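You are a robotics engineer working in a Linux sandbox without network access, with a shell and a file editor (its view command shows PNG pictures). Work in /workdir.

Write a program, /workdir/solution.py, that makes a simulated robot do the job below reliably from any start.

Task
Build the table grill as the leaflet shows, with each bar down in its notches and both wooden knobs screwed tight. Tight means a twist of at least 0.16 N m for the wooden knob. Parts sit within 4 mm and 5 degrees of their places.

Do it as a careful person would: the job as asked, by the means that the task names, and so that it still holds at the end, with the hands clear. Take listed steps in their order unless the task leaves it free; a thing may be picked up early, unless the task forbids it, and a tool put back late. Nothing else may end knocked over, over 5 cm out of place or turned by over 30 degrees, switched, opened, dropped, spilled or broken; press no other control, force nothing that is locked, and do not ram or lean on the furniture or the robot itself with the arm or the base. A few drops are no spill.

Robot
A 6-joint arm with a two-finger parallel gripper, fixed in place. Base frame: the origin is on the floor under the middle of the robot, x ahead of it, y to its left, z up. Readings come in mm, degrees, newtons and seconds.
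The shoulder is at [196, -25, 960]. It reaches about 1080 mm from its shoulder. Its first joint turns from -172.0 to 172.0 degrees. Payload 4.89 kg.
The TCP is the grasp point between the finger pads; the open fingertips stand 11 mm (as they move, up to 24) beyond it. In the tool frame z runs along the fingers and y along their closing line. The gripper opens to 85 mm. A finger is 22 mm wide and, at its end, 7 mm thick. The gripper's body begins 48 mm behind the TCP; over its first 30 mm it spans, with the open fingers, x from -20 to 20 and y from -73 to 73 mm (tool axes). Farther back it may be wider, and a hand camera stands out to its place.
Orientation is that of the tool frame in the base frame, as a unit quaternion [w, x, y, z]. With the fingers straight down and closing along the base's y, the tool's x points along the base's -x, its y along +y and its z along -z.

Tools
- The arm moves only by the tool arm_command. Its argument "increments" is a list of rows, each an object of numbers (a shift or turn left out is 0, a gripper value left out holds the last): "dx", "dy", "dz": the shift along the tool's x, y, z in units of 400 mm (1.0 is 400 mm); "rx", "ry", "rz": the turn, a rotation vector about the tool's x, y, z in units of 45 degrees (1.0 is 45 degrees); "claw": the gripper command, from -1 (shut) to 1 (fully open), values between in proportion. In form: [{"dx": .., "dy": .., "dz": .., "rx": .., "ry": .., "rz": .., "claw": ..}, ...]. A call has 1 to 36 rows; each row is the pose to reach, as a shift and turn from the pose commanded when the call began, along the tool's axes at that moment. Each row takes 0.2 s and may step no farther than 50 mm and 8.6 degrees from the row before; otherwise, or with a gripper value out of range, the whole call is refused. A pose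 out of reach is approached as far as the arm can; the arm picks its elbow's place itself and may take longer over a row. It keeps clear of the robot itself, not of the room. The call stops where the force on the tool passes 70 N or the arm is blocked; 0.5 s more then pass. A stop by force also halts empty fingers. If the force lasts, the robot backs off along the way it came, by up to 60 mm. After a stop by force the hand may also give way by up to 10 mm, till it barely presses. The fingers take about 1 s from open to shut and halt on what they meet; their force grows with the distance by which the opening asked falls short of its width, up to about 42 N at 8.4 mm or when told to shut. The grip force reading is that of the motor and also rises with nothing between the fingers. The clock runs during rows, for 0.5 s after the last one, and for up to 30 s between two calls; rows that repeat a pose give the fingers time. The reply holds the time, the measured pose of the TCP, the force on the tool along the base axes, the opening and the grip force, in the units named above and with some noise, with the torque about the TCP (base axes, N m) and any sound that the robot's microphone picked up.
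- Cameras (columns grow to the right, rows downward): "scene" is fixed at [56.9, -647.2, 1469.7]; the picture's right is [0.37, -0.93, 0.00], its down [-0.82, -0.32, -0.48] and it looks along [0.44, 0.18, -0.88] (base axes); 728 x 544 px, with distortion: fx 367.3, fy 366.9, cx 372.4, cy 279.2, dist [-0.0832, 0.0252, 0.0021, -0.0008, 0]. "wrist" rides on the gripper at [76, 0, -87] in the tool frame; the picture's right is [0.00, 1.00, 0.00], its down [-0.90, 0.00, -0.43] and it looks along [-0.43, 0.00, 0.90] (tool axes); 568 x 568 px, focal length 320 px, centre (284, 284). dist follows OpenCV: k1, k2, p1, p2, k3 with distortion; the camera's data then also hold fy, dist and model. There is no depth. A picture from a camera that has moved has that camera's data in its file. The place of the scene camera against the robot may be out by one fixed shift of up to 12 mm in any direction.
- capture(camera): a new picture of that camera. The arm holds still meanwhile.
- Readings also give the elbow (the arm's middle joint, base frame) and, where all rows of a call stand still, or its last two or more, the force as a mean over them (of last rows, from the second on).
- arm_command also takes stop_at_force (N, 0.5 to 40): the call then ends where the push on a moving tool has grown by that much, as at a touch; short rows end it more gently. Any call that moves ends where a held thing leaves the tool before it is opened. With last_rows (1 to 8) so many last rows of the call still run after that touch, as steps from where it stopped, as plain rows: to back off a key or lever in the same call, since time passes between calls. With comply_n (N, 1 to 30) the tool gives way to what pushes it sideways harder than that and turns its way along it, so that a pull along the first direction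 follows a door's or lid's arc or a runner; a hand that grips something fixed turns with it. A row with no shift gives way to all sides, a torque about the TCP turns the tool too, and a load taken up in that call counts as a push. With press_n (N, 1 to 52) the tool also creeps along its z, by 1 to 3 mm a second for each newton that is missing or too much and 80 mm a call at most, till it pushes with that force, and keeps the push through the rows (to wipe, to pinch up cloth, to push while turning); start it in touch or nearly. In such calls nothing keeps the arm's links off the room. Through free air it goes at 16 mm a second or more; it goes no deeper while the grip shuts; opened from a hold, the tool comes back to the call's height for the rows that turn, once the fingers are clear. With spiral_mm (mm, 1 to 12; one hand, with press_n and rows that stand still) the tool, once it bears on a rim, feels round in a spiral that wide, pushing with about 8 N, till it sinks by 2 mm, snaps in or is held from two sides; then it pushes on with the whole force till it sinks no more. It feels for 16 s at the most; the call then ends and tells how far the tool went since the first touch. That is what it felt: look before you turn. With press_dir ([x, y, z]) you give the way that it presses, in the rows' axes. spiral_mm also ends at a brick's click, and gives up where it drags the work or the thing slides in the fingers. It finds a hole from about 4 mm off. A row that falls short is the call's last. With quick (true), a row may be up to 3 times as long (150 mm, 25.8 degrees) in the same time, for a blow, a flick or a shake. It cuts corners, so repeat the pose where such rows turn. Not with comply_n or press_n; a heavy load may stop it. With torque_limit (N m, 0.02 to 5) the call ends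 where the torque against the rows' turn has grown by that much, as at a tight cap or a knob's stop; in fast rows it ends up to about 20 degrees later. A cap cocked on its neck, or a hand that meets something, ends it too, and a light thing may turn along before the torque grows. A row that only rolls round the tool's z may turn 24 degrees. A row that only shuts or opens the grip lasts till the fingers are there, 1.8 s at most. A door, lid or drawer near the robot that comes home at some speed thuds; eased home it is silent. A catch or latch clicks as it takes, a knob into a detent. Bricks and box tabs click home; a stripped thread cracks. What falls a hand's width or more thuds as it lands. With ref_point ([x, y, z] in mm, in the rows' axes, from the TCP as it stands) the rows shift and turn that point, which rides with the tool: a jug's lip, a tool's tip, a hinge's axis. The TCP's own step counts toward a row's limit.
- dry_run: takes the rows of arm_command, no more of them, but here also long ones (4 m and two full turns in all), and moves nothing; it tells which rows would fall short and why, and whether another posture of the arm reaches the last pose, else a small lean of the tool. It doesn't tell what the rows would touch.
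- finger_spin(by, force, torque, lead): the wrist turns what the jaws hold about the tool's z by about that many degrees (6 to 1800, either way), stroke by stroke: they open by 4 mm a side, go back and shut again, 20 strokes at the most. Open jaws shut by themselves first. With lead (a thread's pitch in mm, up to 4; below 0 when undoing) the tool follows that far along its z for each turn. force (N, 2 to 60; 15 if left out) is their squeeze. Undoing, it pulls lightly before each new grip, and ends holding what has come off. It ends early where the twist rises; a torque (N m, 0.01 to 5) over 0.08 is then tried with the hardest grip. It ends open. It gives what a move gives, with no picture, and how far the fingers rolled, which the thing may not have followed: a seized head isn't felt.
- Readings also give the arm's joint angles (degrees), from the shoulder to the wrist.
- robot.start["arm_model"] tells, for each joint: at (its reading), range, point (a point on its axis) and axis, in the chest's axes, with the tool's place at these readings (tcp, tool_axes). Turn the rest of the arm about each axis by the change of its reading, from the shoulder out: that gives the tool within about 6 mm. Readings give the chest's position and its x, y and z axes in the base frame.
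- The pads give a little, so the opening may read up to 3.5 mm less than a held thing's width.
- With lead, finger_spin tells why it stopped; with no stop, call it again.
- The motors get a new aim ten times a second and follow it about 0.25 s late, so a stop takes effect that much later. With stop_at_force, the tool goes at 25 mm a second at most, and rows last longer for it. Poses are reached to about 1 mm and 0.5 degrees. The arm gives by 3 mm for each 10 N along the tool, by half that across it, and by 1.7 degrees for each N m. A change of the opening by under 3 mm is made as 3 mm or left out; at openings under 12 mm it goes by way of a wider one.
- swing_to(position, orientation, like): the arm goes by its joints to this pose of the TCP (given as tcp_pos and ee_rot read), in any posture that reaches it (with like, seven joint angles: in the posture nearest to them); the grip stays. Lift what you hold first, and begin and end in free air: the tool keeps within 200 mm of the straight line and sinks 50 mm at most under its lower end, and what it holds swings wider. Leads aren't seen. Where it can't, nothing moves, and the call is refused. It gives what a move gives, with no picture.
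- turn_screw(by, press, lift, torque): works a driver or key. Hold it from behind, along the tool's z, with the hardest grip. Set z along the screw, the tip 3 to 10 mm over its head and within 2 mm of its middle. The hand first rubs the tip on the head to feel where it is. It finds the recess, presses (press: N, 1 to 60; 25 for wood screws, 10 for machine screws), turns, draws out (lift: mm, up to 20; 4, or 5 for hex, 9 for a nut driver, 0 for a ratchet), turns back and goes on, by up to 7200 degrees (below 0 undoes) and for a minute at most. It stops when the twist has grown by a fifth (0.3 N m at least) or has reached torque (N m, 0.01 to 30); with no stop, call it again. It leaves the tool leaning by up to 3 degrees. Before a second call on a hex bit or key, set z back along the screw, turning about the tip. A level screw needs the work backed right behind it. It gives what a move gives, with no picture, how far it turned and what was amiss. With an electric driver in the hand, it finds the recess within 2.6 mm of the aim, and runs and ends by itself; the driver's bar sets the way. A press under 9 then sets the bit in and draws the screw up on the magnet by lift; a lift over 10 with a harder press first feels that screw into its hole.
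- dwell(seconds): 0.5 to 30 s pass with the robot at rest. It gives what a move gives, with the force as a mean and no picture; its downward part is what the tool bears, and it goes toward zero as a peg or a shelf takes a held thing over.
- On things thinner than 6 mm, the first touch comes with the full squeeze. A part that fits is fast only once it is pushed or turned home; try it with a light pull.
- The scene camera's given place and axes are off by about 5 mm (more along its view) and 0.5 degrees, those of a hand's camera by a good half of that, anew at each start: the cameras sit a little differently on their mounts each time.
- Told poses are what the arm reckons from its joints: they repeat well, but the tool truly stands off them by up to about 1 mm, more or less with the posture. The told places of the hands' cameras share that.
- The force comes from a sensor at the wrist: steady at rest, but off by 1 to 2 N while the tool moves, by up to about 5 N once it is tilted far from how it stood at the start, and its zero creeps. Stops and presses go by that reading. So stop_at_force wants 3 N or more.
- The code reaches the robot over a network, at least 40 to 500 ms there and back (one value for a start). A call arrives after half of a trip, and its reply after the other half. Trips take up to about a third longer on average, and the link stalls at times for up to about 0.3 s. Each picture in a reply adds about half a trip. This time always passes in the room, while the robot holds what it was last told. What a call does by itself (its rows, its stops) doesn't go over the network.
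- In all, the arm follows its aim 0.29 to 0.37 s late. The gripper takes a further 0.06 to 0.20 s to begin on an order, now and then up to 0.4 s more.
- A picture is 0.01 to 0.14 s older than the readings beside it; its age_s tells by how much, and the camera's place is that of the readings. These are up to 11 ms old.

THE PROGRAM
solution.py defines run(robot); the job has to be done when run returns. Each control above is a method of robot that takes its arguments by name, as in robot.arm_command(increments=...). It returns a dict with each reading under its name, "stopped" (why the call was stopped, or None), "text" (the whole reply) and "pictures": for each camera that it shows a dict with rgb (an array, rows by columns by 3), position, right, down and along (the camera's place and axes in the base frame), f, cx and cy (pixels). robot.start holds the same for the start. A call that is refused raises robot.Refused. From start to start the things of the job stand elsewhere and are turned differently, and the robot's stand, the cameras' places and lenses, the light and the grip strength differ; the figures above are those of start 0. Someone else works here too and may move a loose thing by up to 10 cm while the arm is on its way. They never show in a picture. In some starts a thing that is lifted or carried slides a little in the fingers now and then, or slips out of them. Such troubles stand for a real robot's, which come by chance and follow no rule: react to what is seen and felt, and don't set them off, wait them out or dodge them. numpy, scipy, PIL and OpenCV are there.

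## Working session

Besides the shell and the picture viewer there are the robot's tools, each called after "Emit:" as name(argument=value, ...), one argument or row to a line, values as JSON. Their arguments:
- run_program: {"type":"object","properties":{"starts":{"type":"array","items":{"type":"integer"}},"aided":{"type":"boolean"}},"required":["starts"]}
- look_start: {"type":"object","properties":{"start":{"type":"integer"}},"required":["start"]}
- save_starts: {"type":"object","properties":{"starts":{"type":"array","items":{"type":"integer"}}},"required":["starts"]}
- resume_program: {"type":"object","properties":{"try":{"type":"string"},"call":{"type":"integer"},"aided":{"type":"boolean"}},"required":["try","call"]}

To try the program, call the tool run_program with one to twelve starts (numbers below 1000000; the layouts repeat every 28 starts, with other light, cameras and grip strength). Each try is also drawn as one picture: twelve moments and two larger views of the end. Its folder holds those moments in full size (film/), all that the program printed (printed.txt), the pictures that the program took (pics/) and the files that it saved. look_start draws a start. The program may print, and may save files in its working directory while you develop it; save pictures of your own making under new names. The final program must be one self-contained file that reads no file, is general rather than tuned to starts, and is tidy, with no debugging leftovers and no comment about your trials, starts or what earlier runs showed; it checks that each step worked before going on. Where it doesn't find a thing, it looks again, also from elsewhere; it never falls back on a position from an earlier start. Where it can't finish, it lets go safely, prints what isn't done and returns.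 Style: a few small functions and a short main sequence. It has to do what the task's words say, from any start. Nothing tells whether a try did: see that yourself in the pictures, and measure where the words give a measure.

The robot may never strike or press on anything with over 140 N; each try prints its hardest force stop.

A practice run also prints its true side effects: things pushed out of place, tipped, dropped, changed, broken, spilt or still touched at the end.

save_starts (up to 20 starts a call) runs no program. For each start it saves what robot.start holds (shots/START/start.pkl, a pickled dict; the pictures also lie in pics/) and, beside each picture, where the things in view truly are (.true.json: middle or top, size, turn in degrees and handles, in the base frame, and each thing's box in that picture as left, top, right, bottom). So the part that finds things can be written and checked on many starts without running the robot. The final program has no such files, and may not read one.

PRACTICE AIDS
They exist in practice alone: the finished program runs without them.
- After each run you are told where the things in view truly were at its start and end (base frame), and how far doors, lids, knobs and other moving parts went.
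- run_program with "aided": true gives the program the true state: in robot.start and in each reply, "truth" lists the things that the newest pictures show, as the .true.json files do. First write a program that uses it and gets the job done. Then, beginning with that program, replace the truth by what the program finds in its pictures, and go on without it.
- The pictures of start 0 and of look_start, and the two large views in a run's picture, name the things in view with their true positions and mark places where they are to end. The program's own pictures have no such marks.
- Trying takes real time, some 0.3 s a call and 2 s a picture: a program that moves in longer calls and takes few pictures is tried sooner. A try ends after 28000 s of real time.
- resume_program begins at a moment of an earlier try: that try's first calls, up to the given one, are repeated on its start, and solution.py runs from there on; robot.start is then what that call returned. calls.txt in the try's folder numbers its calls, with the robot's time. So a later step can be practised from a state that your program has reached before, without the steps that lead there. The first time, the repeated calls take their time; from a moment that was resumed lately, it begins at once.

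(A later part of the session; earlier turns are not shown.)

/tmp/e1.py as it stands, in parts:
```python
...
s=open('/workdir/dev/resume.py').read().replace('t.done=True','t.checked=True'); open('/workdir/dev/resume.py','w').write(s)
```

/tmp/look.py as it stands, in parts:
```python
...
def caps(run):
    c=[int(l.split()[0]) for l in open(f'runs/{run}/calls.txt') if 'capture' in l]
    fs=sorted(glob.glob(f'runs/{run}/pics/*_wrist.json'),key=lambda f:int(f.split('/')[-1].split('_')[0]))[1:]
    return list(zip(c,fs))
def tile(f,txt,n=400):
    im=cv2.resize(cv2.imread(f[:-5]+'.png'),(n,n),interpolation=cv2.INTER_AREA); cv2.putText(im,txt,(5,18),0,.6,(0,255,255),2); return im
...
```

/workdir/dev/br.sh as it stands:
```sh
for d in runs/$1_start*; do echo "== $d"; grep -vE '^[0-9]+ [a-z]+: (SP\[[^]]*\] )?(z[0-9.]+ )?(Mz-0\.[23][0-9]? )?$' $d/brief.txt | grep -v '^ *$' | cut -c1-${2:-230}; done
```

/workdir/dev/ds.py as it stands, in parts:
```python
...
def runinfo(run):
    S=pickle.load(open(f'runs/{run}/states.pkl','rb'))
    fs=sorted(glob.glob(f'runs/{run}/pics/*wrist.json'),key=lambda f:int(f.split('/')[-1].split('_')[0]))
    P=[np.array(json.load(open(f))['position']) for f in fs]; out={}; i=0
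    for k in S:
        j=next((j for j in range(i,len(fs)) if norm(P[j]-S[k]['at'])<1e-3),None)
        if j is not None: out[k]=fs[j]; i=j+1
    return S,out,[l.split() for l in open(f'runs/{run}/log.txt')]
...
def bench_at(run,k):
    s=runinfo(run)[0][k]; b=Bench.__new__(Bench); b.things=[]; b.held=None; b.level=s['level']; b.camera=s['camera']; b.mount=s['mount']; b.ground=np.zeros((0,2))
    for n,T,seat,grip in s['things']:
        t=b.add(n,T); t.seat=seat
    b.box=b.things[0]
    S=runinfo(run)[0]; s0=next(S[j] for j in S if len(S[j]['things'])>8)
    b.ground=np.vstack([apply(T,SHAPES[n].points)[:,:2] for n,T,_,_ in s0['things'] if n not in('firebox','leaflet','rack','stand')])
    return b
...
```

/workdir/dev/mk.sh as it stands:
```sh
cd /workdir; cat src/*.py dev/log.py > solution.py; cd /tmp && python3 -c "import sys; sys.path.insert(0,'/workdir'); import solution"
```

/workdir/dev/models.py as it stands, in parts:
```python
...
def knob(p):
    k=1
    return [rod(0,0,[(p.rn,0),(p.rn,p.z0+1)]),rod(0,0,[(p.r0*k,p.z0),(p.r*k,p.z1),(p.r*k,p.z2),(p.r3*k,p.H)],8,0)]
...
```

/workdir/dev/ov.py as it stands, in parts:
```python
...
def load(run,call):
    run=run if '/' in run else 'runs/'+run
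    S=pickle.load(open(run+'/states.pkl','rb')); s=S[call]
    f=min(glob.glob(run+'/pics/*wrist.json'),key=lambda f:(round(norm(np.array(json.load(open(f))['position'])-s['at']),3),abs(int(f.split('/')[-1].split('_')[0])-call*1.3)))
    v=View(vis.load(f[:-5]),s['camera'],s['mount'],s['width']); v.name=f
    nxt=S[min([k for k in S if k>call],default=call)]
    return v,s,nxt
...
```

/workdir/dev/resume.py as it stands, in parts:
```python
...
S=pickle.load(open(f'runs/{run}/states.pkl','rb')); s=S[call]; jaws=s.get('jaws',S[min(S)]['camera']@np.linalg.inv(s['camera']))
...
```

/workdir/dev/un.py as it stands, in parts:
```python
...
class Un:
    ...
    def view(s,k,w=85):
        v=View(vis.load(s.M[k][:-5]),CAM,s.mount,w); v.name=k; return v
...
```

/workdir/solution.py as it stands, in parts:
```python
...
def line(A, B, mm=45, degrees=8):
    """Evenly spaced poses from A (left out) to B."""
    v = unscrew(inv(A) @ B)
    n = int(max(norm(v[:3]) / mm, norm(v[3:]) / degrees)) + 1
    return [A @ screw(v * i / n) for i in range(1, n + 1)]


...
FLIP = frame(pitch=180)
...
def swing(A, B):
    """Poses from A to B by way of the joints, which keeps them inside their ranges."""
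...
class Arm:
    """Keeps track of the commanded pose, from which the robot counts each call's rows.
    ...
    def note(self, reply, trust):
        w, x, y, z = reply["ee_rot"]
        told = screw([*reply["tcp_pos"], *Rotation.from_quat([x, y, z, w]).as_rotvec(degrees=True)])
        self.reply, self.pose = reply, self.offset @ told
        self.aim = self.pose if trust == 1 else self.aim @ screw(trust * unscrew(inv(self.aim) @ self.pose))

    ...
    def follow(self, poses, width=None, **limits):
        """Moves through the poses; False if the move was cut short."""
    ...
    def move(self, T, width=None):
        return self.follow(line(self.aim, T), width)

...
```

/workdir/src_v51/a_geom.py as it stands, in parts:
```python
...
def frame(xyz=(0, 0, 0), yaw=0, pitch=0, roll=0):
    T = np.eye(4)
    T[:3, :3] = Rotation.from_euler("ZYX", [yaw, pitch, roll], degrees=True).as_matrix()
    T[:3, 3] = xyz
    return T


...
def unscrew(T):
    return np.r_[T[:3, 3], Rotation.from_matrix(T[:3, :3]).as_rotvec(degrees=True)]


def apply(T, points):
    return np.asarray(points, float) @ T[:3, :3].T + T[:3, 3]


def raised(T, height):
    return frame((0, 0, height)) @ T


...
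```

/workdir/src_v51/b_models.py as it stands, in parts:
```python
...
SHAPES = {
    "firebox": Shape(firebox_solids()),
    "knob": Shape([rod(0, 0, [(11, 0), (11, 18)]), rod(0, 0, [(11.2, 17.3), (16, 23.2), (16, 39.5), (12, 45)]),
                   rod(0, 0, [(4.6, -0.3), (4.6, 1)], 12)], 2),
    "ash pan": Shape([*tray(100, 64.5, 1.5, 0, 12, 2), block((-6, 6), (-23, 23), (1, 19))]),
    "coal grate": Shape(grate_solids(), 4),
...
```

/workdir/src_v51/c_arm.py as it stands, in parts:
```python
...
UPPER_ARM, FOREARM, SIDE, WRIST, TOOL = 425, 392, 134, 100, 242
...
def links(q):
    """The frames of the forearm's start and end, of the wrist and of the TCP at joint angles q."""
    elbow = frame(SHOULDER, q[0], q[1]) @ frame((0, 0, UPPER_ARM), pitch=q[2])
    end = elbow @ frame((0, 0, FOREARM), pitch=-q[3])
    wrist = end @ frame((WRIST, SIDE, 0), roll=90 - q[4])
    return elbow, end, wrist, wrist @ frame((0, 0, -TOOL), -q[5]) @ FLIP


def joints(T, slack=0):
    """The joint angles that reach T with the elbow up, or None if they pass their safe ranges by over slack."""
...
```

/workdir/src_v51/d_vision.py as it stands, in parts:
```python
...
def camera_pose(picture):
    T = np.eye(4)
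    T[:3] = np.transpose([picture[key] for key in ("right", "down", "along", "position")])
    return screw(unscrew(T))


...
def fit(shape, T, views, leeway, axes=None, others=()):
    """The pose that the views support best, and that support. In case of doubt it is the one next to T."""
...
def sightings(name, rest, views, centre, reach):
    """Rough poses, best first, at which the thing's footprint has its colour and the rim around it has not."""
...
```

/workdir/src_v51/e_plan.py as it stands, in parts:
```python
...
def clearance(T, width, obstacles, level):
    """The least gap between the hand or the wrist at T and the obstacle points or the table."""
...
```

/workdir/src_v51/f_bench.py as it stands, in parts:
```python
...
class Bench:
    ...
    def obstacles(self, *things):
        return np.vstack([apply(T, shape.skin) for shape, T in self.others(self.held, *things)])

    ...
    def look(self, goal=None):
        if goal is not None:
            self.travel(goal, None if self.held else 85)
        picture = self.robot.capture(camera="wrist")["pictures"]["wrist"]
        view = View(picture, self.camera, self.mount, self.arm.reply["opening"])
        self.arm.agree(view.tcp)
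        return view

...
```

```bash
cd /workdir; sh dev/br.sh 054 | grep -v 'bar: z3[0-9.]* HOP *$' | cut -c1-260; awk '$1>=108 && $1<=175' runs/054_start1036/log.txt | cut -c1-190
```

```text
== runs/054_start1031
SURVEY 
28 knob: DRAG z74.8 Mz-0.31 
END 391 t1204 cpu122
== runs/054_start1036
SURVEY 
28 knob: DETOUR SETDOWN z15.9 
42 knob: TUM[-1.7,-0.1,0.],tilt90/90 z75.0 Mz-0.29 
131 grate: DETOUR [140 heard: thud] [140 in row 8: the held thing left the too 1100,-147,944] !!140 the hand was stopped, or lost its load, as it rose 
140 grate: TUM[-0.4,0.7,-1.9],tilt0/1 DETOUR HAUL 
153 grate: TUM[-1.6,0.2,-1.4],tilt0/1 TUM[-1.1,-0.1,-2.1],tilt0/1 DETOUR HAUL 
174 grate: TUM[-1.2,0.1,-2.1],tilt0/1 TUM[-1.6,0.1,-1.4],tilt0/1 DETOUR HAUL 
195 grate: TUM[-1.2,0.1,-2.1],tilt0/1 TUM[-1.6,0.1,-1.2],tilt0/1 DETOUR HAUL 
216 grate: TUM[-1.2,-0.1,-2.3],tilt0/1 TUM[-1.7,0.1,-1.3],tilt0/1 DETOUR HAUL 
237 grate: TUM[-1.3,-0.1,-1.9],tilt0/1 TUM[-1.7,0.1,-1.4],tilt0/1 DETOUR HAUL 
258 grate: TUM[-1.5,0.,-1.6],tilt0/1 TUM[-1.8,0.,-1.3],tilt0/1 DETOUR HAUL 
279 grate: TUM[-1.2,-0.1,-2.],tilt0/1 TUM[-1.6,0.1,-1.5],tilt0/1 DETOUR HAUL 
300 grate: TUM[-1.4,0.1,-1.8],tilt0/1 TUM[-1.6,0.1,-1.4],tilt0/1 DETOUR HAUL 
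321 grate: TUM[-0.9,0.,-2.7],tilt0/1 TUM[-1.5,0.1,-1.7],tilt0/1 DETOUR HAUL 
342 grate: TUM[-1.2,-0.1,-2.],tilt0/1 TUM[-1.6,0.2,-1.5],tilt0/1 DETOUR HAUL 
363 grate: TUM[-1.,0.,-2.],tilt0/1 TUM[-1.6,0.,-1.4],tilt0/1 DETOUR HAUL 
END 387 t1682 cpu419
109  621 inspect knob
112  626   fit firebox 2 4 0.76 [-0.2 -0.1 -0.2  0.  -0.  -0. ]  true[-1.1 -0.1 -0.1] tilt0
112  626   fit knob 2 0.7 0.61 [-0.1 -0.4  0.1  0.1  0.1  0. ]  true[-1.7 -0.1  0.4] tilt0
112  626   fit knob 2 5 0.60 [-0.1 -0.6  0.   0.3  0.4  0.3]  true[-1.7  0.1  0.6] tilt0
112  626   fit knob 2 0.7 0.72 [0.4 0.3 0.5 0.  0.1 0. ]  true[-2.3  0.1  0.1] tilt0
112  626   fit knob 2 5 0.72 [ 0.9  0.6  0.2  0.3 -0.1  0.2]  true[-2.9 -0.2  0.4] tilt0
112  626 build_in ash pan 
115  632   fit ash pan 1 10 0.75 [-1.1 -0.9 -0.   0.   0.  -0.3]  true[-1.7  0.3 -0.4] tilt0
115  632 sight ash pan True true[-1.7  0.3 -0.4] tilt0 cpu0
115  632   grasp 0 w12 lean 0 slant -0 q6 7
115  632 take ash pan  
118  638   fit ash pan 1 4 0.88 [-0.7  0.2  0.1  0.  -0.   0.1]  true[-0.9  0.1 -0.5] tilt0
118  638   fit ash pan 2 4 0.77 [-0.2  0.   0.1 -0.  -0.  -0.1]  true[-1.4  0.3 -0.4] tilt0
119  642     arm_co stop_a=5 [959.5 -25.5 779.4] F [-0.2 -0.2  0.2] Mz 0.02 w 27.5 
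120  644     arm_co [959.5 -25.4 779.5] F [ 0.2 -0.3  0.1] Mz 0.01 w 14.1 
121  647 put 
124  652   in hand true [ 2.1 -0.5  0. ] 0
124  652   fit ash pan 1 0.5 0.88 [ 0.5  0.1 -0.6 -0.  -0.2 -0.1] hand true[-1.5  0.3 -0. ] tilt0
124  652   fit ash pan 1 0.007262201755727608 0.68 [ 0.  -0.  -1.5 -0.  -1.7 -0. ] hand true[-2.   0.7  2.1] tilt0
124  652   fit firebox 1 4 0.80 [-0.2  0.4 -0.1  0.   0.  -0. ]  true[-0.9 -0.5  0.1] tilt0
125  660     arm_co stop_a=4 [ 822.5 -361.6  811.6] F [-0.1 -0.4 -2.4] Mz 0.01 w 14.1 row 32: the force on the tool
125  660   let go at z 31.9
126  662     arm_co [ 822.6 -361.6  811.7] F [-0.1 -0.3  0.2] Mz 0.01 w 27.5 
128  663 inspect ash pan
131  668   fit firebox 2 4 0.80 [ 0.  -0.1  0.1  0.  -0.  -0. ]  true[-0.9 -0.3 -0. ] tilt0
131  668   fit ash pan 2 0.7 0.85 [-0.2  0.3  0.3  0.   0.   0.1]  true[-1.5  0.4 -0.8] tilt0
131  668   fit ash pan 2 5 0.84 [-0.3  0.5  0.3 -0.1 -0.1  0.1]  true[-1.3  0.2 -0.9] tilt0
131  668 build_in coal grate 
134  674   fit coal grate 1 10 0.80 [-0.8 -1.   0.   0.  -0.  -0.2]  true[-2.2  0.8 -0.6] tilt0
134  674 sight coal grate True true[-2.2  0.8 -0.6] tilt0 cpu0
134  674 detour coal grate goals 17 found True cpu6
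134  674   grasp 10 w14.4 lean 42 slant 0 q6 -6
134  674 take coal grate  
137  686   fit coal grate 1 4 0.79 [-0.2  0.5  0.1  0.  -0.  -0. ]  true[-2.   0.3 -0.8] tilt0
137  686   fit coal grate 2 4 0.78 [-0.3  0.3  0.2  0.  -0.  -0. ]  true[-1.9  0.5 -0.8] tilt0
138  691     arm_co stop_a=5 [1100.4 -146.7  784.4] F [ 0.7 -1.9 -3.1] Mz 0.16 w 29.6 
139  693     arm_co [1101.1 -146.6  786. ] F [ 0.8 -1.2  2.7] Mz 0.0 w 14.1 
140  695     arm_co [1100.1 -146.7  943.6] F [ 0.2 -1.7 -2.9] Mz 0.14 w 0.0 row 8: the held thing left th heard: thud
140  695 !! MISHAP take the hand was stopped, or lost its load, as it rose
140  695 build_in coal grate 
147  711 tumbled true[-0.4,0.7,-1.9],tilt0/1 cpu10
147  711 sight coal grate True true[-0.4  0.7 -1.9] tilt0 cpu10
147  711 detour coal grate goals 17 found False cpu6
147  711 haul coal grate
151  742     arm_co stop_a=5 [1054.5 -139.9  779.2] F [-1.2 -1.1 -1.1] Mz 0.14 w 0.0 row 27: the force on the tool
152  745     arm_co press_=12 [1038.2 -134.2  790. ] F [ 0.8 -1.8 -3.3] Mz 0.14 w 0.0 row 6: the arm was blocked (f
153  746 build_in coal grate 
154  748     arm_co [1037.7 -134.5  814.8] F [ 0.8 -2.3 -3.4] Mz 0.19 w 8.0 
162  768 tumbled true[-1.6,0.2,-1.4],tilt0/1 cpu10
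168  796 tumbled true[-1.1,-0.1,-2.1],tilt0/1 cpu10
168  796 sight coal grate True true[-1.1 -0.1 -2.1] tilt0 cpu20
168  796 detour coal grate goals 17 found False cpu6
168  796 haul coal grate
172  827     arm_co stop_a=5 [1054.6 -140.8  780.5] F [ 0.3 -1.6 -2.9] Mz 0.15 w 0.0 row 26: the arm was blocked (
173  829     arm_co press_=12 [1042.1 -137.8  787.1] F [-0.1 -2.7 -5.2] Mz 0.23 w 0.0 row 5: the arm was blocked (f
174  831 build_in coal grate 
175  832     arm_co [1042.3 -137.4  812.3] F [ 1.  -1.9 -3.5] Mz 0.15 w 8.0 
```

View /workdir/runs/053_start1031/film.png

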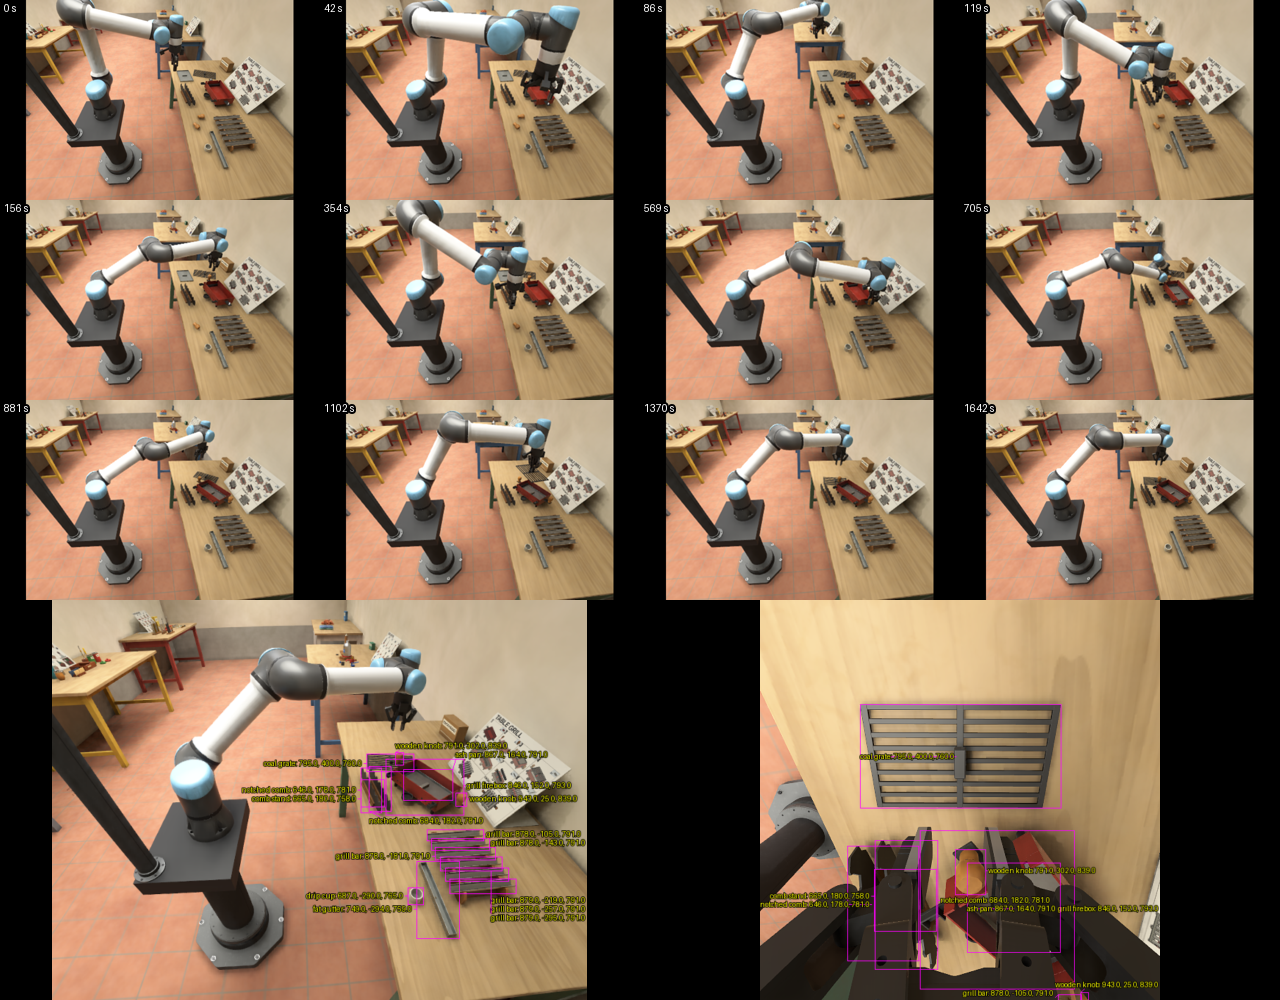

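```bash
cd /workdir && export OMP_NUM_THREADS=1 && python3 - <<'E'
import sys,glob,json,cv2,numpy as np
exec(open('/tmp/look.py').read().split('rows=[]')[0])
run='053_start1031'; C=caps(run); t={int(l.split()[0]):l.split()[1] for l in open(f'runs/{run}/calls.txt')}
print(' '.join(f"{k}@{float(t[k]):.0f}" for k,_ in C[13:]))
sel=[c for c in C if 640<float(t[c[0]])<1010]
T=[tile(f,f'{k}',230) for k,f in sel]
while len(T)%7: T.append(T[0]*0)
cv2.imwrite('t.png',np.vstack([np.hstack(T[i:i+7]) for i in range(0,len(T),7)]))
E
```

```text
28@58 33@99 41@115 43@119 46@126 52@140 56@149 60@157 70@342 73@348 76@354 79@362 85@377 89@385 93@392 103@576 106@580 109@586 112@592 118@606 122@616 125@621 128@626 131@632 134@638 136@643 138@650 140@664 142@669 144@676 147@699 155@720 157@725 159@732 162@749 169@770 172@776 174@780 176@784 181@800 184@806 186@811 188@815 193@832 196@837 198@841 200@846 210@876 212@881 214@888 217@905 223@919 226@926 228@930 230@934 234@947 237@954 239@958 241@962 245@975 248@982 250@986 252@991 263@1021 265@1026 267@1032 269@1047 271@1051 273@1057 276@1074 283@1091 286@1098 288@1103 290@1107 294@1120 297@1126 299@1130 301@1135 305@1148 308@1154 310@1159 312@1163 323@1196 325@1200 327@1206 330@1223 337@1241 340@1248 342@1252 344@1256 348@1268 351@1275 353@1279 355@1283 359@1296 362@1303 364@1307 366@1311 377@1344 379@1348 381@1355 384@1372 391@1390 394@1397 396@1401 398@1405 402@1419 405@1426 407@1429 409@1434 413@1447 416@1454 418@1458 420@1462 431@1494 433@1498 435@1505 438@1523 445@1542 448@1549 450@1553 452@1557 456@1570 459@1577 461@1581 463@1586 467@1599 470@1606 472@1610 474@1614
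```

View /workdir/t.png

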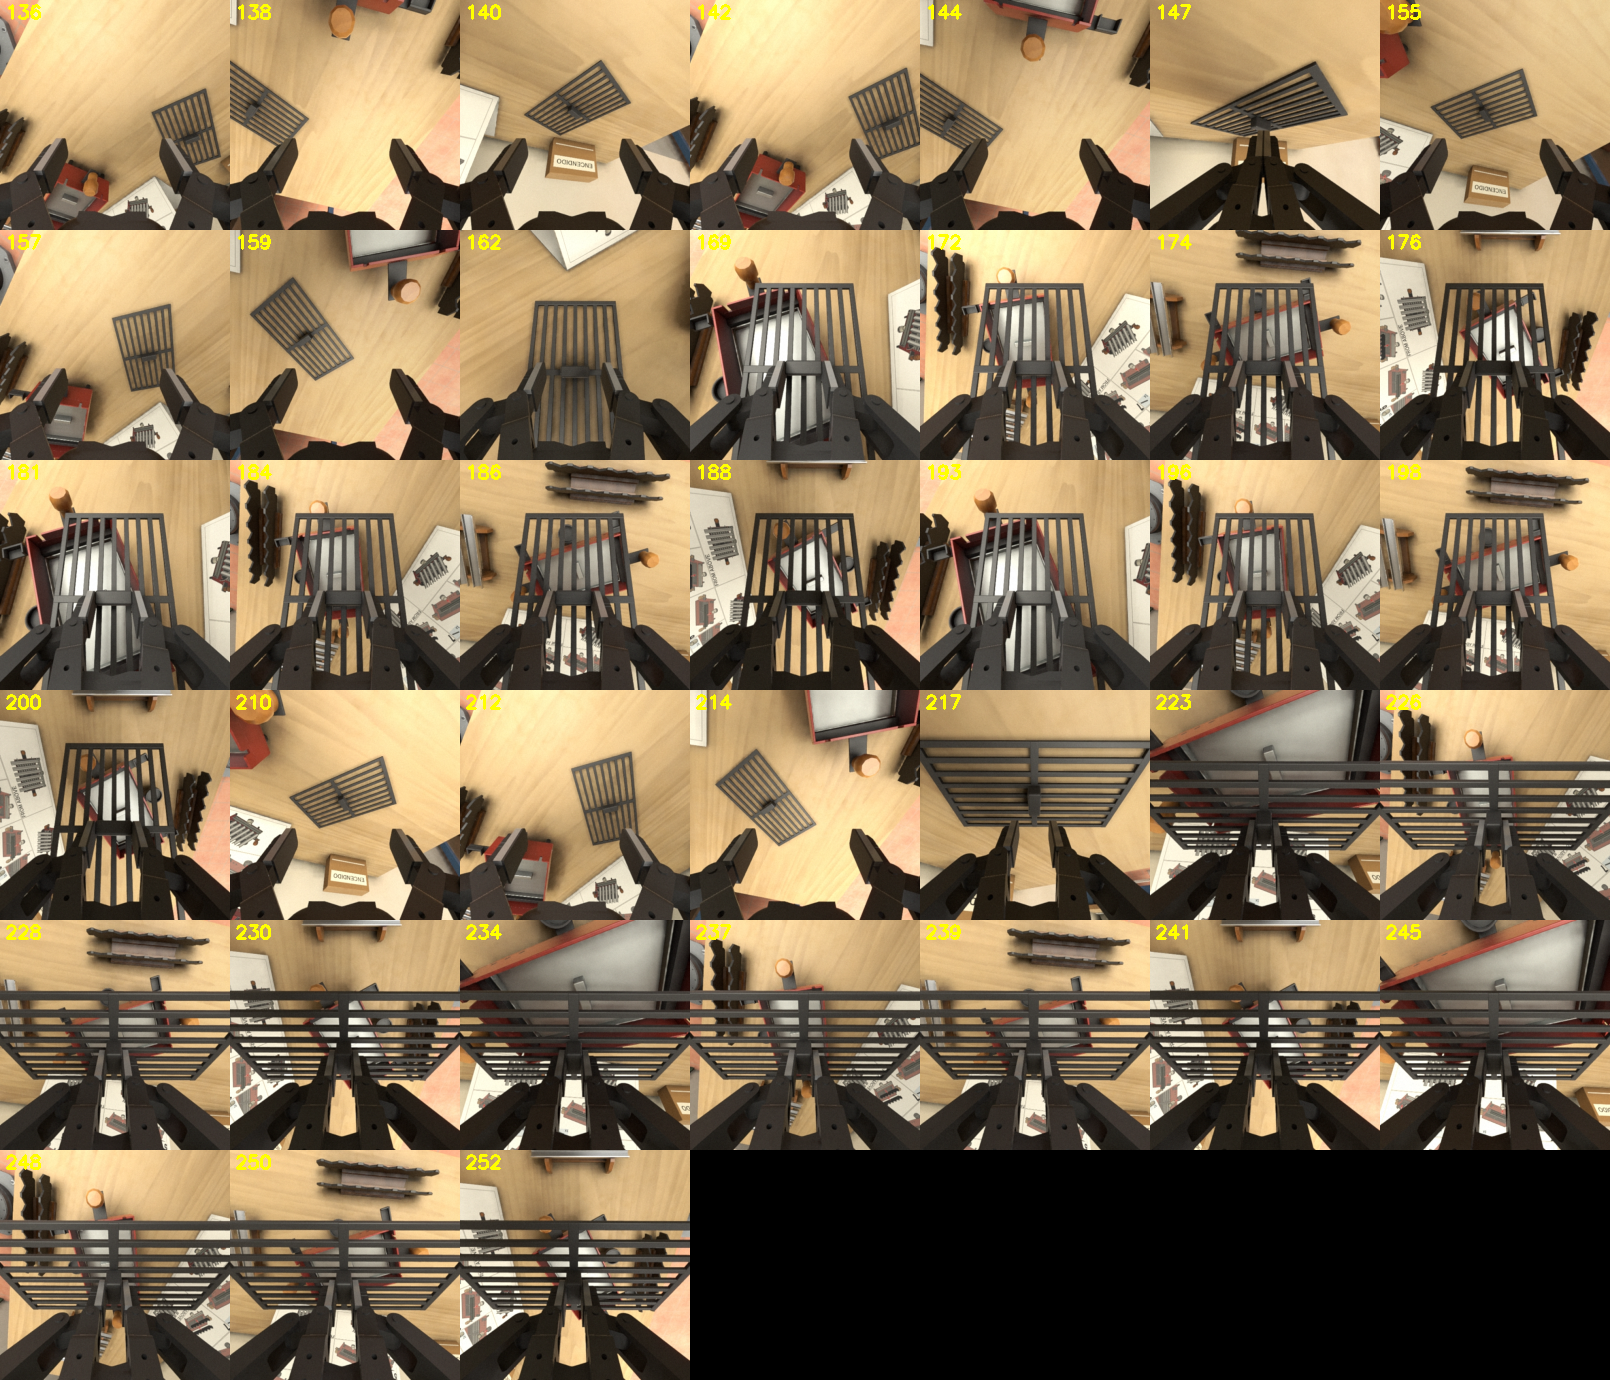

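```bash
cd /workdir/dev && export OMP_NUM_THREADS=1 && cat lib.py | head -30; cat > /tmp/a1.py <<'E'
import sys; sys.path.insert(0,'/workdir/dev')
from un import *
U=Un('053_start1031'); sh=SHAPES['firebox']
for ks in ((122,125),(134,136,138),(140,142,144),(155,157,159),(210,212,214)):
    V=[U.view(k) for k in ks]
    r=max((fit(sh,frame((x,y,750),a),V,(15,15,0,0,0,6)) for x,y,a in((908,157,-81),(867,164,-61),(888,160,-71))),key=lambda r:r[1]); print(ks,unscrew(r[0]),round(r[1],2))
for ks in ((140,142,144),(155,157,159)):
    V=[U.view(k) for k in ks]; s=sightings('coal grate',frame((0,0,750)),V,(950,520,750),250)
    r=max((fit(SHAPES['coal grate'],T,V,(12,12,0,0,0,4)) for T,_ in s[:3]),key=lambda r:r[1]); print('grate',unscrew(r[0]),round(r[1],2))
T=U.view(147).tcp; print(unscrew(T),joints(T,180)); 
for dz in (0,-38):
    e,end,w,_=links(joints(raised(T,dz),180)); print(dz,e[:3,3],end[:3,3],w[:3,3])
E
python3 /tmp/a1.py; sed -n 145,156p ../runs/053_start1031/calls.txt | tr '\n' ';'; ls ../runs/054_start1036/film ../runs/053_start1036/film | tr '\n' ' '; grep -n 'blocked' ../runs/054_start1036/log.txt | cut -c1-150 | head -8
```

```text
import sys,time; sys.path.insert(0,'/workdir/dev')
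from data import *
import glob as _g
exec('\n'.join(open(f).read() for f in sorted(_g.glob('/workdir/src/[a-y]_*.py'))))
CAM=np.array([[0,-.903,-.43,76],[1,0,0,0],[0,-.43,.903,-87.5],[0,0,0,1]])
def mkview(p,width=85,mount=np.eye(4)):
    v=View(p,CAM,mount,width); v.name=p['name']; return v
def overlay(view,items,scale=2,crop=True,pad=15):
    im=cv2.resize((255*(view.rgb[:,:,::-1]/255.)**.7).astype(np.uint8),None,fx=scale,fy=scale,interpolation=cv2.INTER_CUBIC); U=[]
    for k,(sh,T) in enumerate(items):
        pr=view.outline(sh,T,[])
        if not pr.shape[1]: continue
        u=view.pixels(apply(T,pr[0])); U.append(u)
        for p in (u+.5)*scale-.5: cv2.circle(im,(int(p[0]*16),int(p[1]*16)),14,[(0,255,0),(255,80,0),(255,0,255),(0,255,255)][k%4],-1,cv2.LINE_AA,4)
    if not crop or not U: return im
    U=np.vstack(U); a=np.maximum((U.min(0)-pad)*scale,0).astype(int); b=((U.max(0)+pad)*scale).astype(int)
    return im[a[1]:b[1],a[0]:b[0]]
(122, 125) [905.8 159.8 750.    0.   -0.  -81.2] 0.71
(134, 136, 138) [905.9 159.3 750.   -0.   -0.  -81.3] 0.62
(140, 142, 144) [905.9 159.4 750.   -0.   -0.  -81.2] 0.69
(155, 157, 159) [866.5 165.4 750.   -0.   -0.  -61. ] 0.65
(210, 212, 214) [866.5 165.3 750.   -0.   -0.  -61.1] 0.68
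grate [1024.5  537.7  750.     0.    -0.   159. ] 0.79
grate [919.8 466.4 750.    0.   -0.  144.2] 0.79
[946.6 500.1 816.7 -34.9 134.1  13.4] [ 20.5  73.8  38.6 154.3  84.2  -6.5]
0 [ 442.3  142.7 1078.8] [781.8 269.5 929.3] [804.7 421.1 996. ]
-38 [ 448.1  144.9 1055. ] [781.8 269.5 891.3] [804.7 421.1 958. ]
145 697.0 s arm_command;146 698.7 s arm_command;147 698.8 s capture;148 704.7 s arm_command;149 710.1 s arm_command;150 711.4 s arm_command;151 713.0 s arm_command;152 714.9 s arm_command;153 716.5 s arm_command;154 720.0 s arm_command;155 720.2 s capture;156 725.0 s arm_command;../runs/053_start1036/film: 00_0s.png 01_38s.png 02_90s.png 03_123s.png 04_170s.png 05_278s.png 06_509s.png 07_677s.png 08_842s.png 09_1067s.png 10_1406s.png 11_1669s.png  ../runs/054_start1036/film: 00_0s.png 01_39s.png 02_95s.png 03_128s.png 04_175s.png 05_284s.png 06_514s.png 07_685s.png 08_873s.png 09_1098s.png 10_1431s.png 11_1682s.png 121:152  745     arm_co press_=12 [1038.2 -134.2  790. ] F [ 0.8 -1.8 -3.3] Mz 0.14 w 0.0 row 6: the arm was blocked (f
129:172  827     arm_co stop_a=5 [1054.6 -140.8  780.5] F [ 0.3 -1.6 -2.9] Mz 0.15 w 0.0 row 26: the arm was blocked (
130:173  829     arm_co press_=12 [1042.1 -137.8  787.1] F [-0.1 -2.7 -5.2] Mz 0.23 w 0.0 row 5: the arm was blocked (f
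138:193  912     arm_co stop_a=5 [1056.  -142.   783.4] F [ 0.7 -1.7 -2.9] Mz 0.14 w 0.0 row 24: the arm was blocked (
139:194  913     arm_co press_=12 [1049.1 -140.6  780.9] F [ 0.6 -1.7 -2.8] Mz 0.14 w 0.0 row 3: the arm was blocked (f
148:215  998     arm_co press_=12 [1050.2 -137.4  793.1] F [ 0.5 -1.9 -3.8] Mz 0.17 w 0.0 row 3: the arm was blocked (f
157:236 1082     arm_co press_=12 [1055.4 -140.6  783.4] F [ 0.4 -2.1 -3.2] Mz 0.18 w 0.0 row 2: the arm was blocked; t
166:257 1167     arm_co press_=12 [1055.3 -141.   782.8] F [ 0.3 -2.2 -3.3] Mz 0.2 w 0.0 row 2: the arm was blocked (f
```

```bash
cd /workdir && python3 - <<'E'
import cv2,numpy as np
A=[cv2.imread(f) for f in ('runs/053_start1031/film/07_705s.png','runs/053_start1031/film/08_881s.png','runs/054_start1036/film/07_685s.png','runs/053_start1036/film/08_842s.png')]
print([a.shape for a in A])
B=[cv2.resize(a[90:330,280:600],None,fx=2.5,fy=2.5,interpolation=cv2.INTER_CUBIC) for a in A[:2]]+[cv2.resize(a,(800,600)) for a in A[2:]]
cv2.imwrite('t.png',np.vstack([np.hstack(B[:2]),np.hstack(B[2:])]))
E
```

```text
[(400, 640, 3), (400, 640, 3), (400, 640, 3), (400, 640, 3)]
```

View /workdir/t.png

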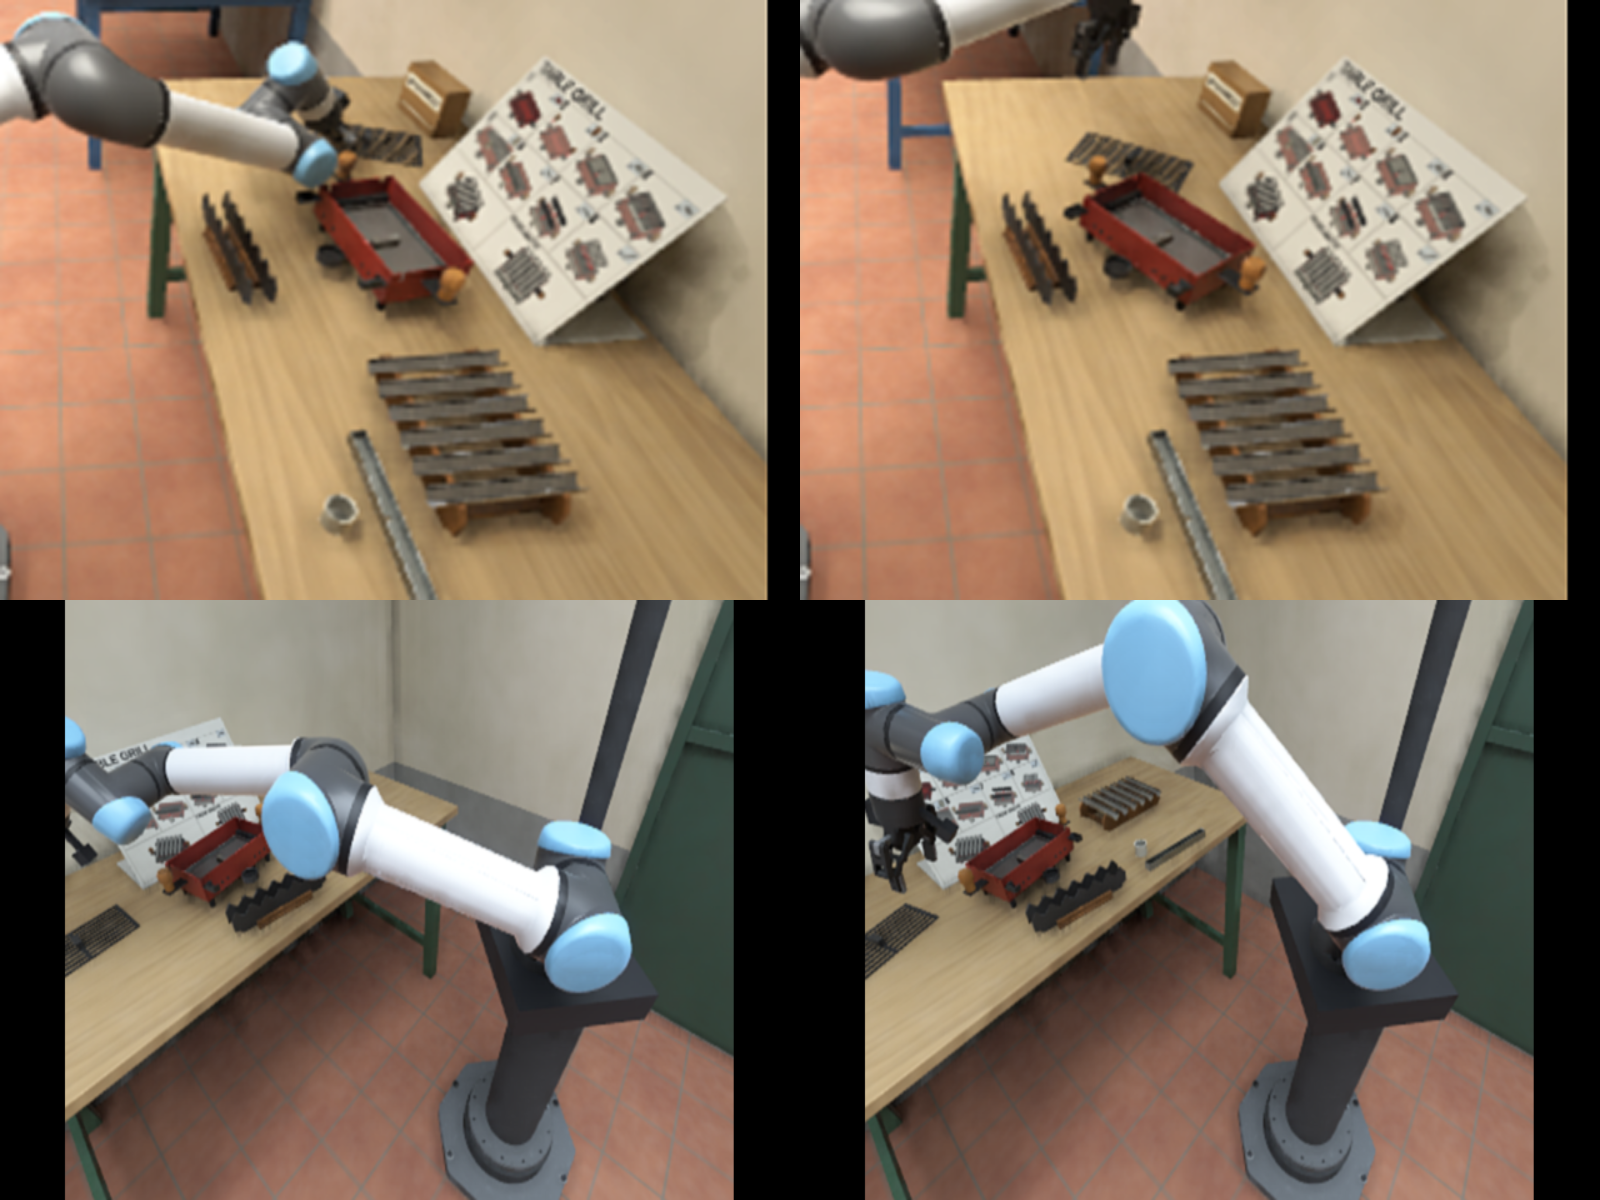

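```bash
cd /workdir && export OMP_NUM_THREADS=1 && grep 'blocked' runs/054_start1036/log.txt | cut -c1-130 | sed -n '1,3p;9,30p'; grep -A3 'haul coal' runs/054_start1036/log.txt | grep stop_a | cut -c1-130; cat > /tmp/a2.py <<'E'
import sys; sys.path.insert(0,'/workdir/dev')
from ds import *
run='054_start1036'; S,F,L=runinfo(run)
def rep(T,pts,tag):
    q=joints(T,180); e,end,w,_=links(q); out=[]
    for nm,A in (('fore',np.linspace(e[:3,3],end[:3,3],40)),('w1',apply(end,[(0,y,0) for y in range(-20,135,5)])),('w2',apply(end,[(x,SIDE,0) for x in range(-20,101,5)]))):
        D=cdist(A,pts); i,j=np.unravel_index(D.argmin(),D.shape); out.append(f'{nm} {D.min():.0f} rel{apply(inv(end),pts[j]).round()}')
    print(tag,q.round(),end[:3,3].round(),*out,'clear',round(clearance(T,0,pts,750),1))
for k,p in ((137,(1100.4,-146.7,784.4)),(150,(1054.5,-139.9,779.2)),(150,(1038.2,-134.2,790)),(171,(1054.6,-140.8,780.5)),(171,(1042.1,-137.8,787.1)),(192,(1056,-142,783.4))):
    b=bench_at(run,k); g=[t for t in b.things if t.name=='coal grate'][0]; pts=b.obstacles(g); T=view(run,k).tcp.copy(); T[:3,3]=p; rep(T,pts,k)
import pickle,glob
f=sorted(glob.glob('shots/*/start.pkl'))[0]; m=pickle.load(open(f,'rb'))['arm_model']; print(f,m)
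E
python3 /tmp/a2.py
```

```text
152  745     arm_co press_=12 [1038.2 -134.2  790. ] F [ 0.8 -1.8 -3.3] Mz 0.14 w 0.0 row 6: the arm was blocked (f
172  827     arm_co stop_a=5 [1054.6 -140.8  780.5] F [ 0.3 -1.6 -2.9] Mz 0.15 w 0.0 row 26: the arm was blocked (
173  829     arm_co press_=12 [1042.1 -137.8  787.1] F [-0.1 -2.7 -5.2] Mz 0.23 w 0.0 row 5: the arm was blocked (f
278 1251     arm_co press_=12 [1054.4 -140.8  781.8] F [ 0.5 -1.9 -3.1] Mz 0.16 w 0.0 row 3: the arm was blocked (f
299 1337     arm_co press_=12 [1049.3 -137.6  790.2] F [ 0.5 -2.1 -3.4] Mz 0.17 w 0.0 row 3: the arm was blocked (f
320 1421     arm_co press_=12 [1054.5 -141.5  782. ] F [ 0.5 -1.7 -3.4] Mz 0.13 w 0.0 row 3: the arm was blocked (f
341 1506     arm_co press_=12 [1040.1 -136.8  791.8] F [ 0.5 -2.1 -3.5] Mz 0.17 w 0.0 row 6: the arm was blocked (f
362 1592     arm_co press_=12 [1050.6 -138.1  792.1] F [ 0.2 -2.2 -3.1] Mz 0.19 w 0.0 row 2: the arm was blocked; t
383 1676     arm_co press_=12 [1054.6 -140.6  782.6] F [ 0.4 -2.  -2.8] Mz 0.17 w 0.0 row 3: the arm was blocked (f
151  742     arm_co stop_a=5 [1054.5 -139.9  779.2] F [-1.2 -1.1 -1.1] Mz 0.14 w 0.0 row 27: the force on the tool
172  827     arm_co stop_a=5 [1054.6 -140.8  780.5] F [ 0.3 -1.6 -2.9] Mz 0.15 w 0.0 row 26: the arm was blocked (
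193  912     arm_co stop_a=5 [1056.  -142.   783.4] F [ 0.7 -1.7 -2.9] Mz 0.14 w 0.0 row 24: the arm was blocked (
214  996     arm_co stop_a=5 [1056.3 -140.7  784.2] F [ 0.1 -1.9 -3.3] Mz 0.19 w 0.0 
235 1081     arm_co stop_a=5 [1055.6 -140.9  783. ] F [ 0.4 -2.1 -3.3] Mz 0.2 w 0.0 
256 1166     arm_co stop_a=5 [1055.6 -141.2  782.8] F [ 0.1 -2.  -3.1] Mz 0.19 w 0.0 
277 1250     arm_co stop_a=5 [1055.4 -141.2  781.9] F [ 0.4 -2.1 -3.1] Mz 0.19 w 0.0 
298 1335     arm_co stop_a=5 [1055.1 -141.1  781.2] F [ 0.4 -2.  -3.3] Mz 0.17 w 0.0 
319 1420     arm_co stop_a=5 [1055.5 -141.8  780.6] F [ 0.  -1.9 -3.4] Mz 0.17 w 0.0 
340 1504     arm_co stop_a=5 [1054.5 -141.2  779.2] F [-0.1 -1.9 -2.2] Mz 0.18 w 0.0 row 26: the force on the tool
361 1590     arm_co stop_a=5 [1055.9 -141.8  783.1] F [ 0.2 -1.8 -3. ] Mz 0.15 w 0.0 
382 1674     arm_co stop_a=5 [1055.4 -141.2  782.4] F [ 0.2 -2.2 -3. ] Mz 0.19 w 0.0 
137 [-17.  86.  18. 146.  85.  -6.] [ 831. -229.  898.] fore 62 rel[-42.  -1. -46.] w1 62 rel[-42.  -1. -46.] w2 123 rel[ 22.  37. -76.] clear 6.9
150 [-17.  74.  43. 159.  84.  -7.] [ 784. -222.  893.] fore 65 rel[-44.   4. -47.] w1 65 rel[-43.   5. -48.] w2 117 rel[-112.   65.  -20.] clear 4.1
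150 [-17.  71.  50. 162.  84.  -7.] [ 767. -217.  904.] fore 77 rel[-39.   5. -66.] w1 77 rel[-39.   5. -66.] w2 118 rel[-107.   64.  -40.] clear 14.9
171 [-17.  74.  43. 159.  84.  -7.] [ 783. -224.  894.] fore 66 rel[-45.   6. -48.] w1 66 rel[-43.  10. -50.] w2 117 rel[-114.   66.  -21.] clear 5.4
171 [-17.  72.  48. 161.  84.  -7.] [ 771. -221.  901.] fore 74 rel[-40.   6. -62.] w1 73 rel[-41.   8. -61.] w2 116 rel[-108.   67.  -35.] clear 12.0
192 [-17.  74.  42. 158.  84.  -7.] [ 785. -225.  897.] fore 70 rel[-49.   6. -50.] w1 69 rel[-19. -29. -65.] w2 120 rel[-117.   67.  -23.] clear 8.3
shots/0/start.pkl {'at': [-100.31, 6.2, 0.0, 86.93, 93.17, 90.03, -100.29], 'range': [[-170.0, 170.0], [-95.0, 112.0], [0.0, 0.0], [2.0, 164.0], [-66.0, 273.0], [-170.0, 170.0], [-175.0, 175.0]], 'point': [[60.0, 0.0, 0.0], [195.8, -24.7, 0.0], [195.8, -24.7, 0.0], [58.7, -46.4, 422.5], [-11.4, -431.5, 401.1], [113.6, -454.3, 401.1], [95.6, -552.7, 301.1]], 'axis': [[0.0, 0.0, 1.0], [0.9839, -0.179, 0.0], [0.0, 0.0, 0.0], [0.9839, -0.179, 0.0], [-0.9839, 0.179, 0.0], [0.179, 0.9839, -0.0006], [-0.0007, -0.0005, -1.0]], 'slides': [False, False, False, False, False, False, False], 'tcp': [95.5, -552.8, 159.1], 'tool_axes': [[-1.0, 0.0003, 0.0007], [0.0003, 1.0, -0.0005], [-0.0007, -0.0005, -1.0]]}
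```

```bash
cd /workdir && export OMP_NUM_THREADS=1 && cat > /tmp/a3.py <<'E'
import sys; sys.path.insert(0,'/workdir/dev')
from ds import *
R=[]
for f in sorted(glob.glob('runs/0[45]*/states.pkl')):
    run=f.split('/')[1]
    if run=='054_start1036': continue
    try: S,F,L=runinfo(run)
    except Exception: continue
    ks=sorted(S); name=''
    for l in open(f'runs/{run}/log.txt'):
        if 'build_in' in l: name=l.split('build_in')[1].strip()
        if 'stop_a' not in l and 'press_' not in l: continue
        n=int(l.split()[0]); k=max(x for x in ks if x<n)
        if n-k>3 or k not in F: continue
        p=np.array(l.split('[')[1].split(']')[0].split(),float); s=S[k]
        T=camera_pose(json.load(open(F[k])))@inv(s['camera'])
        if norm(T[:2,3]-p[:2])>45 or T[2,2]<-0.95: continue
        T[:3,3]=p; pts=np.vstack([apply(P,SHAPES[nm].skin) for nm,P,seat,grip in s['things'] if grip is None]); e,end,w,_=links(joints(T,180))
        for nm,A in (('fore',np.linspace(e[:3,3],end[:3,3],20)),('w1',apply(end,[(0,y,0) for y in range(-10,135,8)])),('w2',apply(end,[(x,SIDE,0) for x in range(-25,101,8)]))):
            D=cdist(A,pts[::2]); i,j=np.unravel_index(D.argmin(),D.shape); tb=A[:,2].min()-750
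            R.append((min(D.min(),tb),nm,run,n,name,'table' if tb<D.min() else str(apply(inv(end),pts[::2][j]).round()),'BLOCKED'*('blocked' in l),round(np.degrees(np.arccos(-T[2,2])))))
print(len(R)//3)
for r in sorted(R)[:22]: print('%.0f'%r[0],*r[1:])
E
python3 /tmp/a3.py; grep -l 'blocked' runs/*/log.txt; cat dev/resume.py | head -40
```

```text
274
58 w1 050_start1009 121 coal grate [-12. -21. -56.]  38
59 w1 045_start85 123 coal grate [-11. -23. -56.]  38
59 w1 043_start50 143 coal grate [-36.  20. -47.]  45
60 fore 043_start50 143 coal grate [-38.  -1. -46.]  45
61 fore 050_start1009 121 coal grate [-12. -21. -56.]  38
61 w1 045_start56 154 coal grate [-29. -61. -18.]  48
62 fore 045_start85 123 coal grate [-11. -23. -56.]  38
64 w1 042_start52 52 knob [-47.  12. -43.]  70
64 fore 043_start80 132 coal grate [-38.   1. -52.]  42
64 w1 043_start80 132 coal grate [-37.  22. -52.]  42
64 fore 042_start52 52 knob [-48.   7. -43.]  70
67 w1 045_start87 61 knob [-64.  -4. -21.]  70
67 w1 042_start42 53 knob [-58. -31. -27.]  70
67 fore 045_start87 61 knob [-64.  -4. -21.]  70
67 fore 045_start56 154 coal grate [ 27. -37. -49.]  48
69 w1 042_start42 144 coal grate [-40.  46. -57.]  42
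70 fore 042_start42 144 coal grate [-44.   4. -54.]  42
71 fore 042_start42 53 knob [-58. -31. -27.]  70
72 w1 045_start56 61 knob [-62. -34. -26.]  70
75 w1 045_start87 60 knob [-71.  -2. -25.]  70
75 fore 045_start56 61 knob [-62. -26. -32.]  70
75 fore 045_start87 60 knob [-71.  -2. -25.]  70
runs/054_start1036/log.txt
# usage: resume.py run capture_call step  -> solution.py that restores the bench from that state and goes on at STEPS[step]
import sys,pickle,subprocess,numpy as np
run,call,step=sys.argv[1],int(sys.argv[2]),int(sys.argv[3])
S=pickle.load(open(f'runs/{run}/states.pkl','rb')); s=S[call]; jaws=s.get('jaws',S[min(S)]['camera']@np.linalg.inv(s['camera']))
subprocess.run(['sh','dev/mk.sh'])
L=lambda a:'None' if a is None else 'np.array(%r)'%np.round(a,9).tolist()
code=f'''
_run2=run
def run(robot):
    robot.start['pictures']=dict(wrist=dict(right=(1,0,0),down=(0,1,0),along=(0,0,1),position=(0,0,0))); _run2(robot)
def find_firebox(bench):
    global survey
    bench.mount,bench.camera,bench.level={L(s['mount'])},{L(s['camera'])},{s['level']}
    a=bench.arm; a.jaws={L(jaws)}; a.note(a.reply,1); a.width=round(a.reply['opening'])
    for n,T,seat in [{','.join('(%r,%s,%s)'%(n,L(T),L(seat)) for n,T,seat,_ in s['things'])}]:
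        t=bench.add(n,T); t.seat=seat
        if seat is not None: t.seat=min((S for m,S in STEPS if m==n),key=lambda S:norm(S-seat)); t.checked=True
        if n not in('firebox','leaflet'): bench.ground=np.r_[bench.ground,apply(T,SHAPES[n].points)[:,:2]]
    bench.box=bench.things[0]; STEPS[:]=STEPS[{step}:{int(sys.argv[4]) if len(sys.argv)>4 else 99}]
    old=survey
    def survey(*a):
        global survey
        survey=old
'''
open('solution.py','a').write(code)
```

```bash
cd /workdir && grep -n 'build_in' runs/050_start96/log.txt | sed -n 3,4p && cat src/[a-g]*.py > solution.py && cat >> solution.py <<'E'

def run(robot):
    arm=Arm(robot); knob=np.array([733,368,861.]); b=np.degrees(np.arctan2(knob[1],knob[0]-60))
    def pose(dx,dy,h,tilt=55):
        p=knob-apply(frame(yaw=b),(dx,dy,0))+(0,0,h); turn=np.degrees(np.arctan2(p[1],p[0]-60))
        return frame(p,turn,-tilt)@frame((100,134,0))@frame((0,0,-242))@FLIP
    arm.follow(line(arm.aim,raised(arm.aim,60))); arm.follow(swing(arm.aim,pose(0,0,190)),0)
    for dx,dy in ((0,0),(0,-30),(0,-55),(0,-80),(0,40),(0,80),(0,134),(30,0),(55,0),(-30,0),(30,40),(55,40)):
        arm.move(pose(dx,dy,110)); arm.move(pose(dx,dy,84)); base=None
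        for h in range(82,10,-2):
            T=pose(dx,dy,h); r=robot.arm_command(increments=[dict(zip(("dx","dy","dz","rx","ry","rz"),(unscrew(inv(arm.aim)@T)/np.repeat([400,45],3)).tolist()),claw=-1)]); arm.aim=T; arm.note(r,0)
            end=links(joints(arm.pose,180))[1]; e=end[2,3]-861-h; base=e if base is None else base
            if e-base>1.2 or r['stopped']: break
        print(dx,dy,'h',round(end[2,3]-861,1),'knob in end axes',(inv(frame(end[:3,3],joints(arm.pose,180)[0]))@np.r_[knob,1])[:3].round(),r['stopped'] or '')
        if r['stopped']: arm.note(r,1)
        arm.move(pose(dx,dy,110))
E
```

```text
67: 94  537 build_in ash pan 
88:113  576 build_in coal grate 
```

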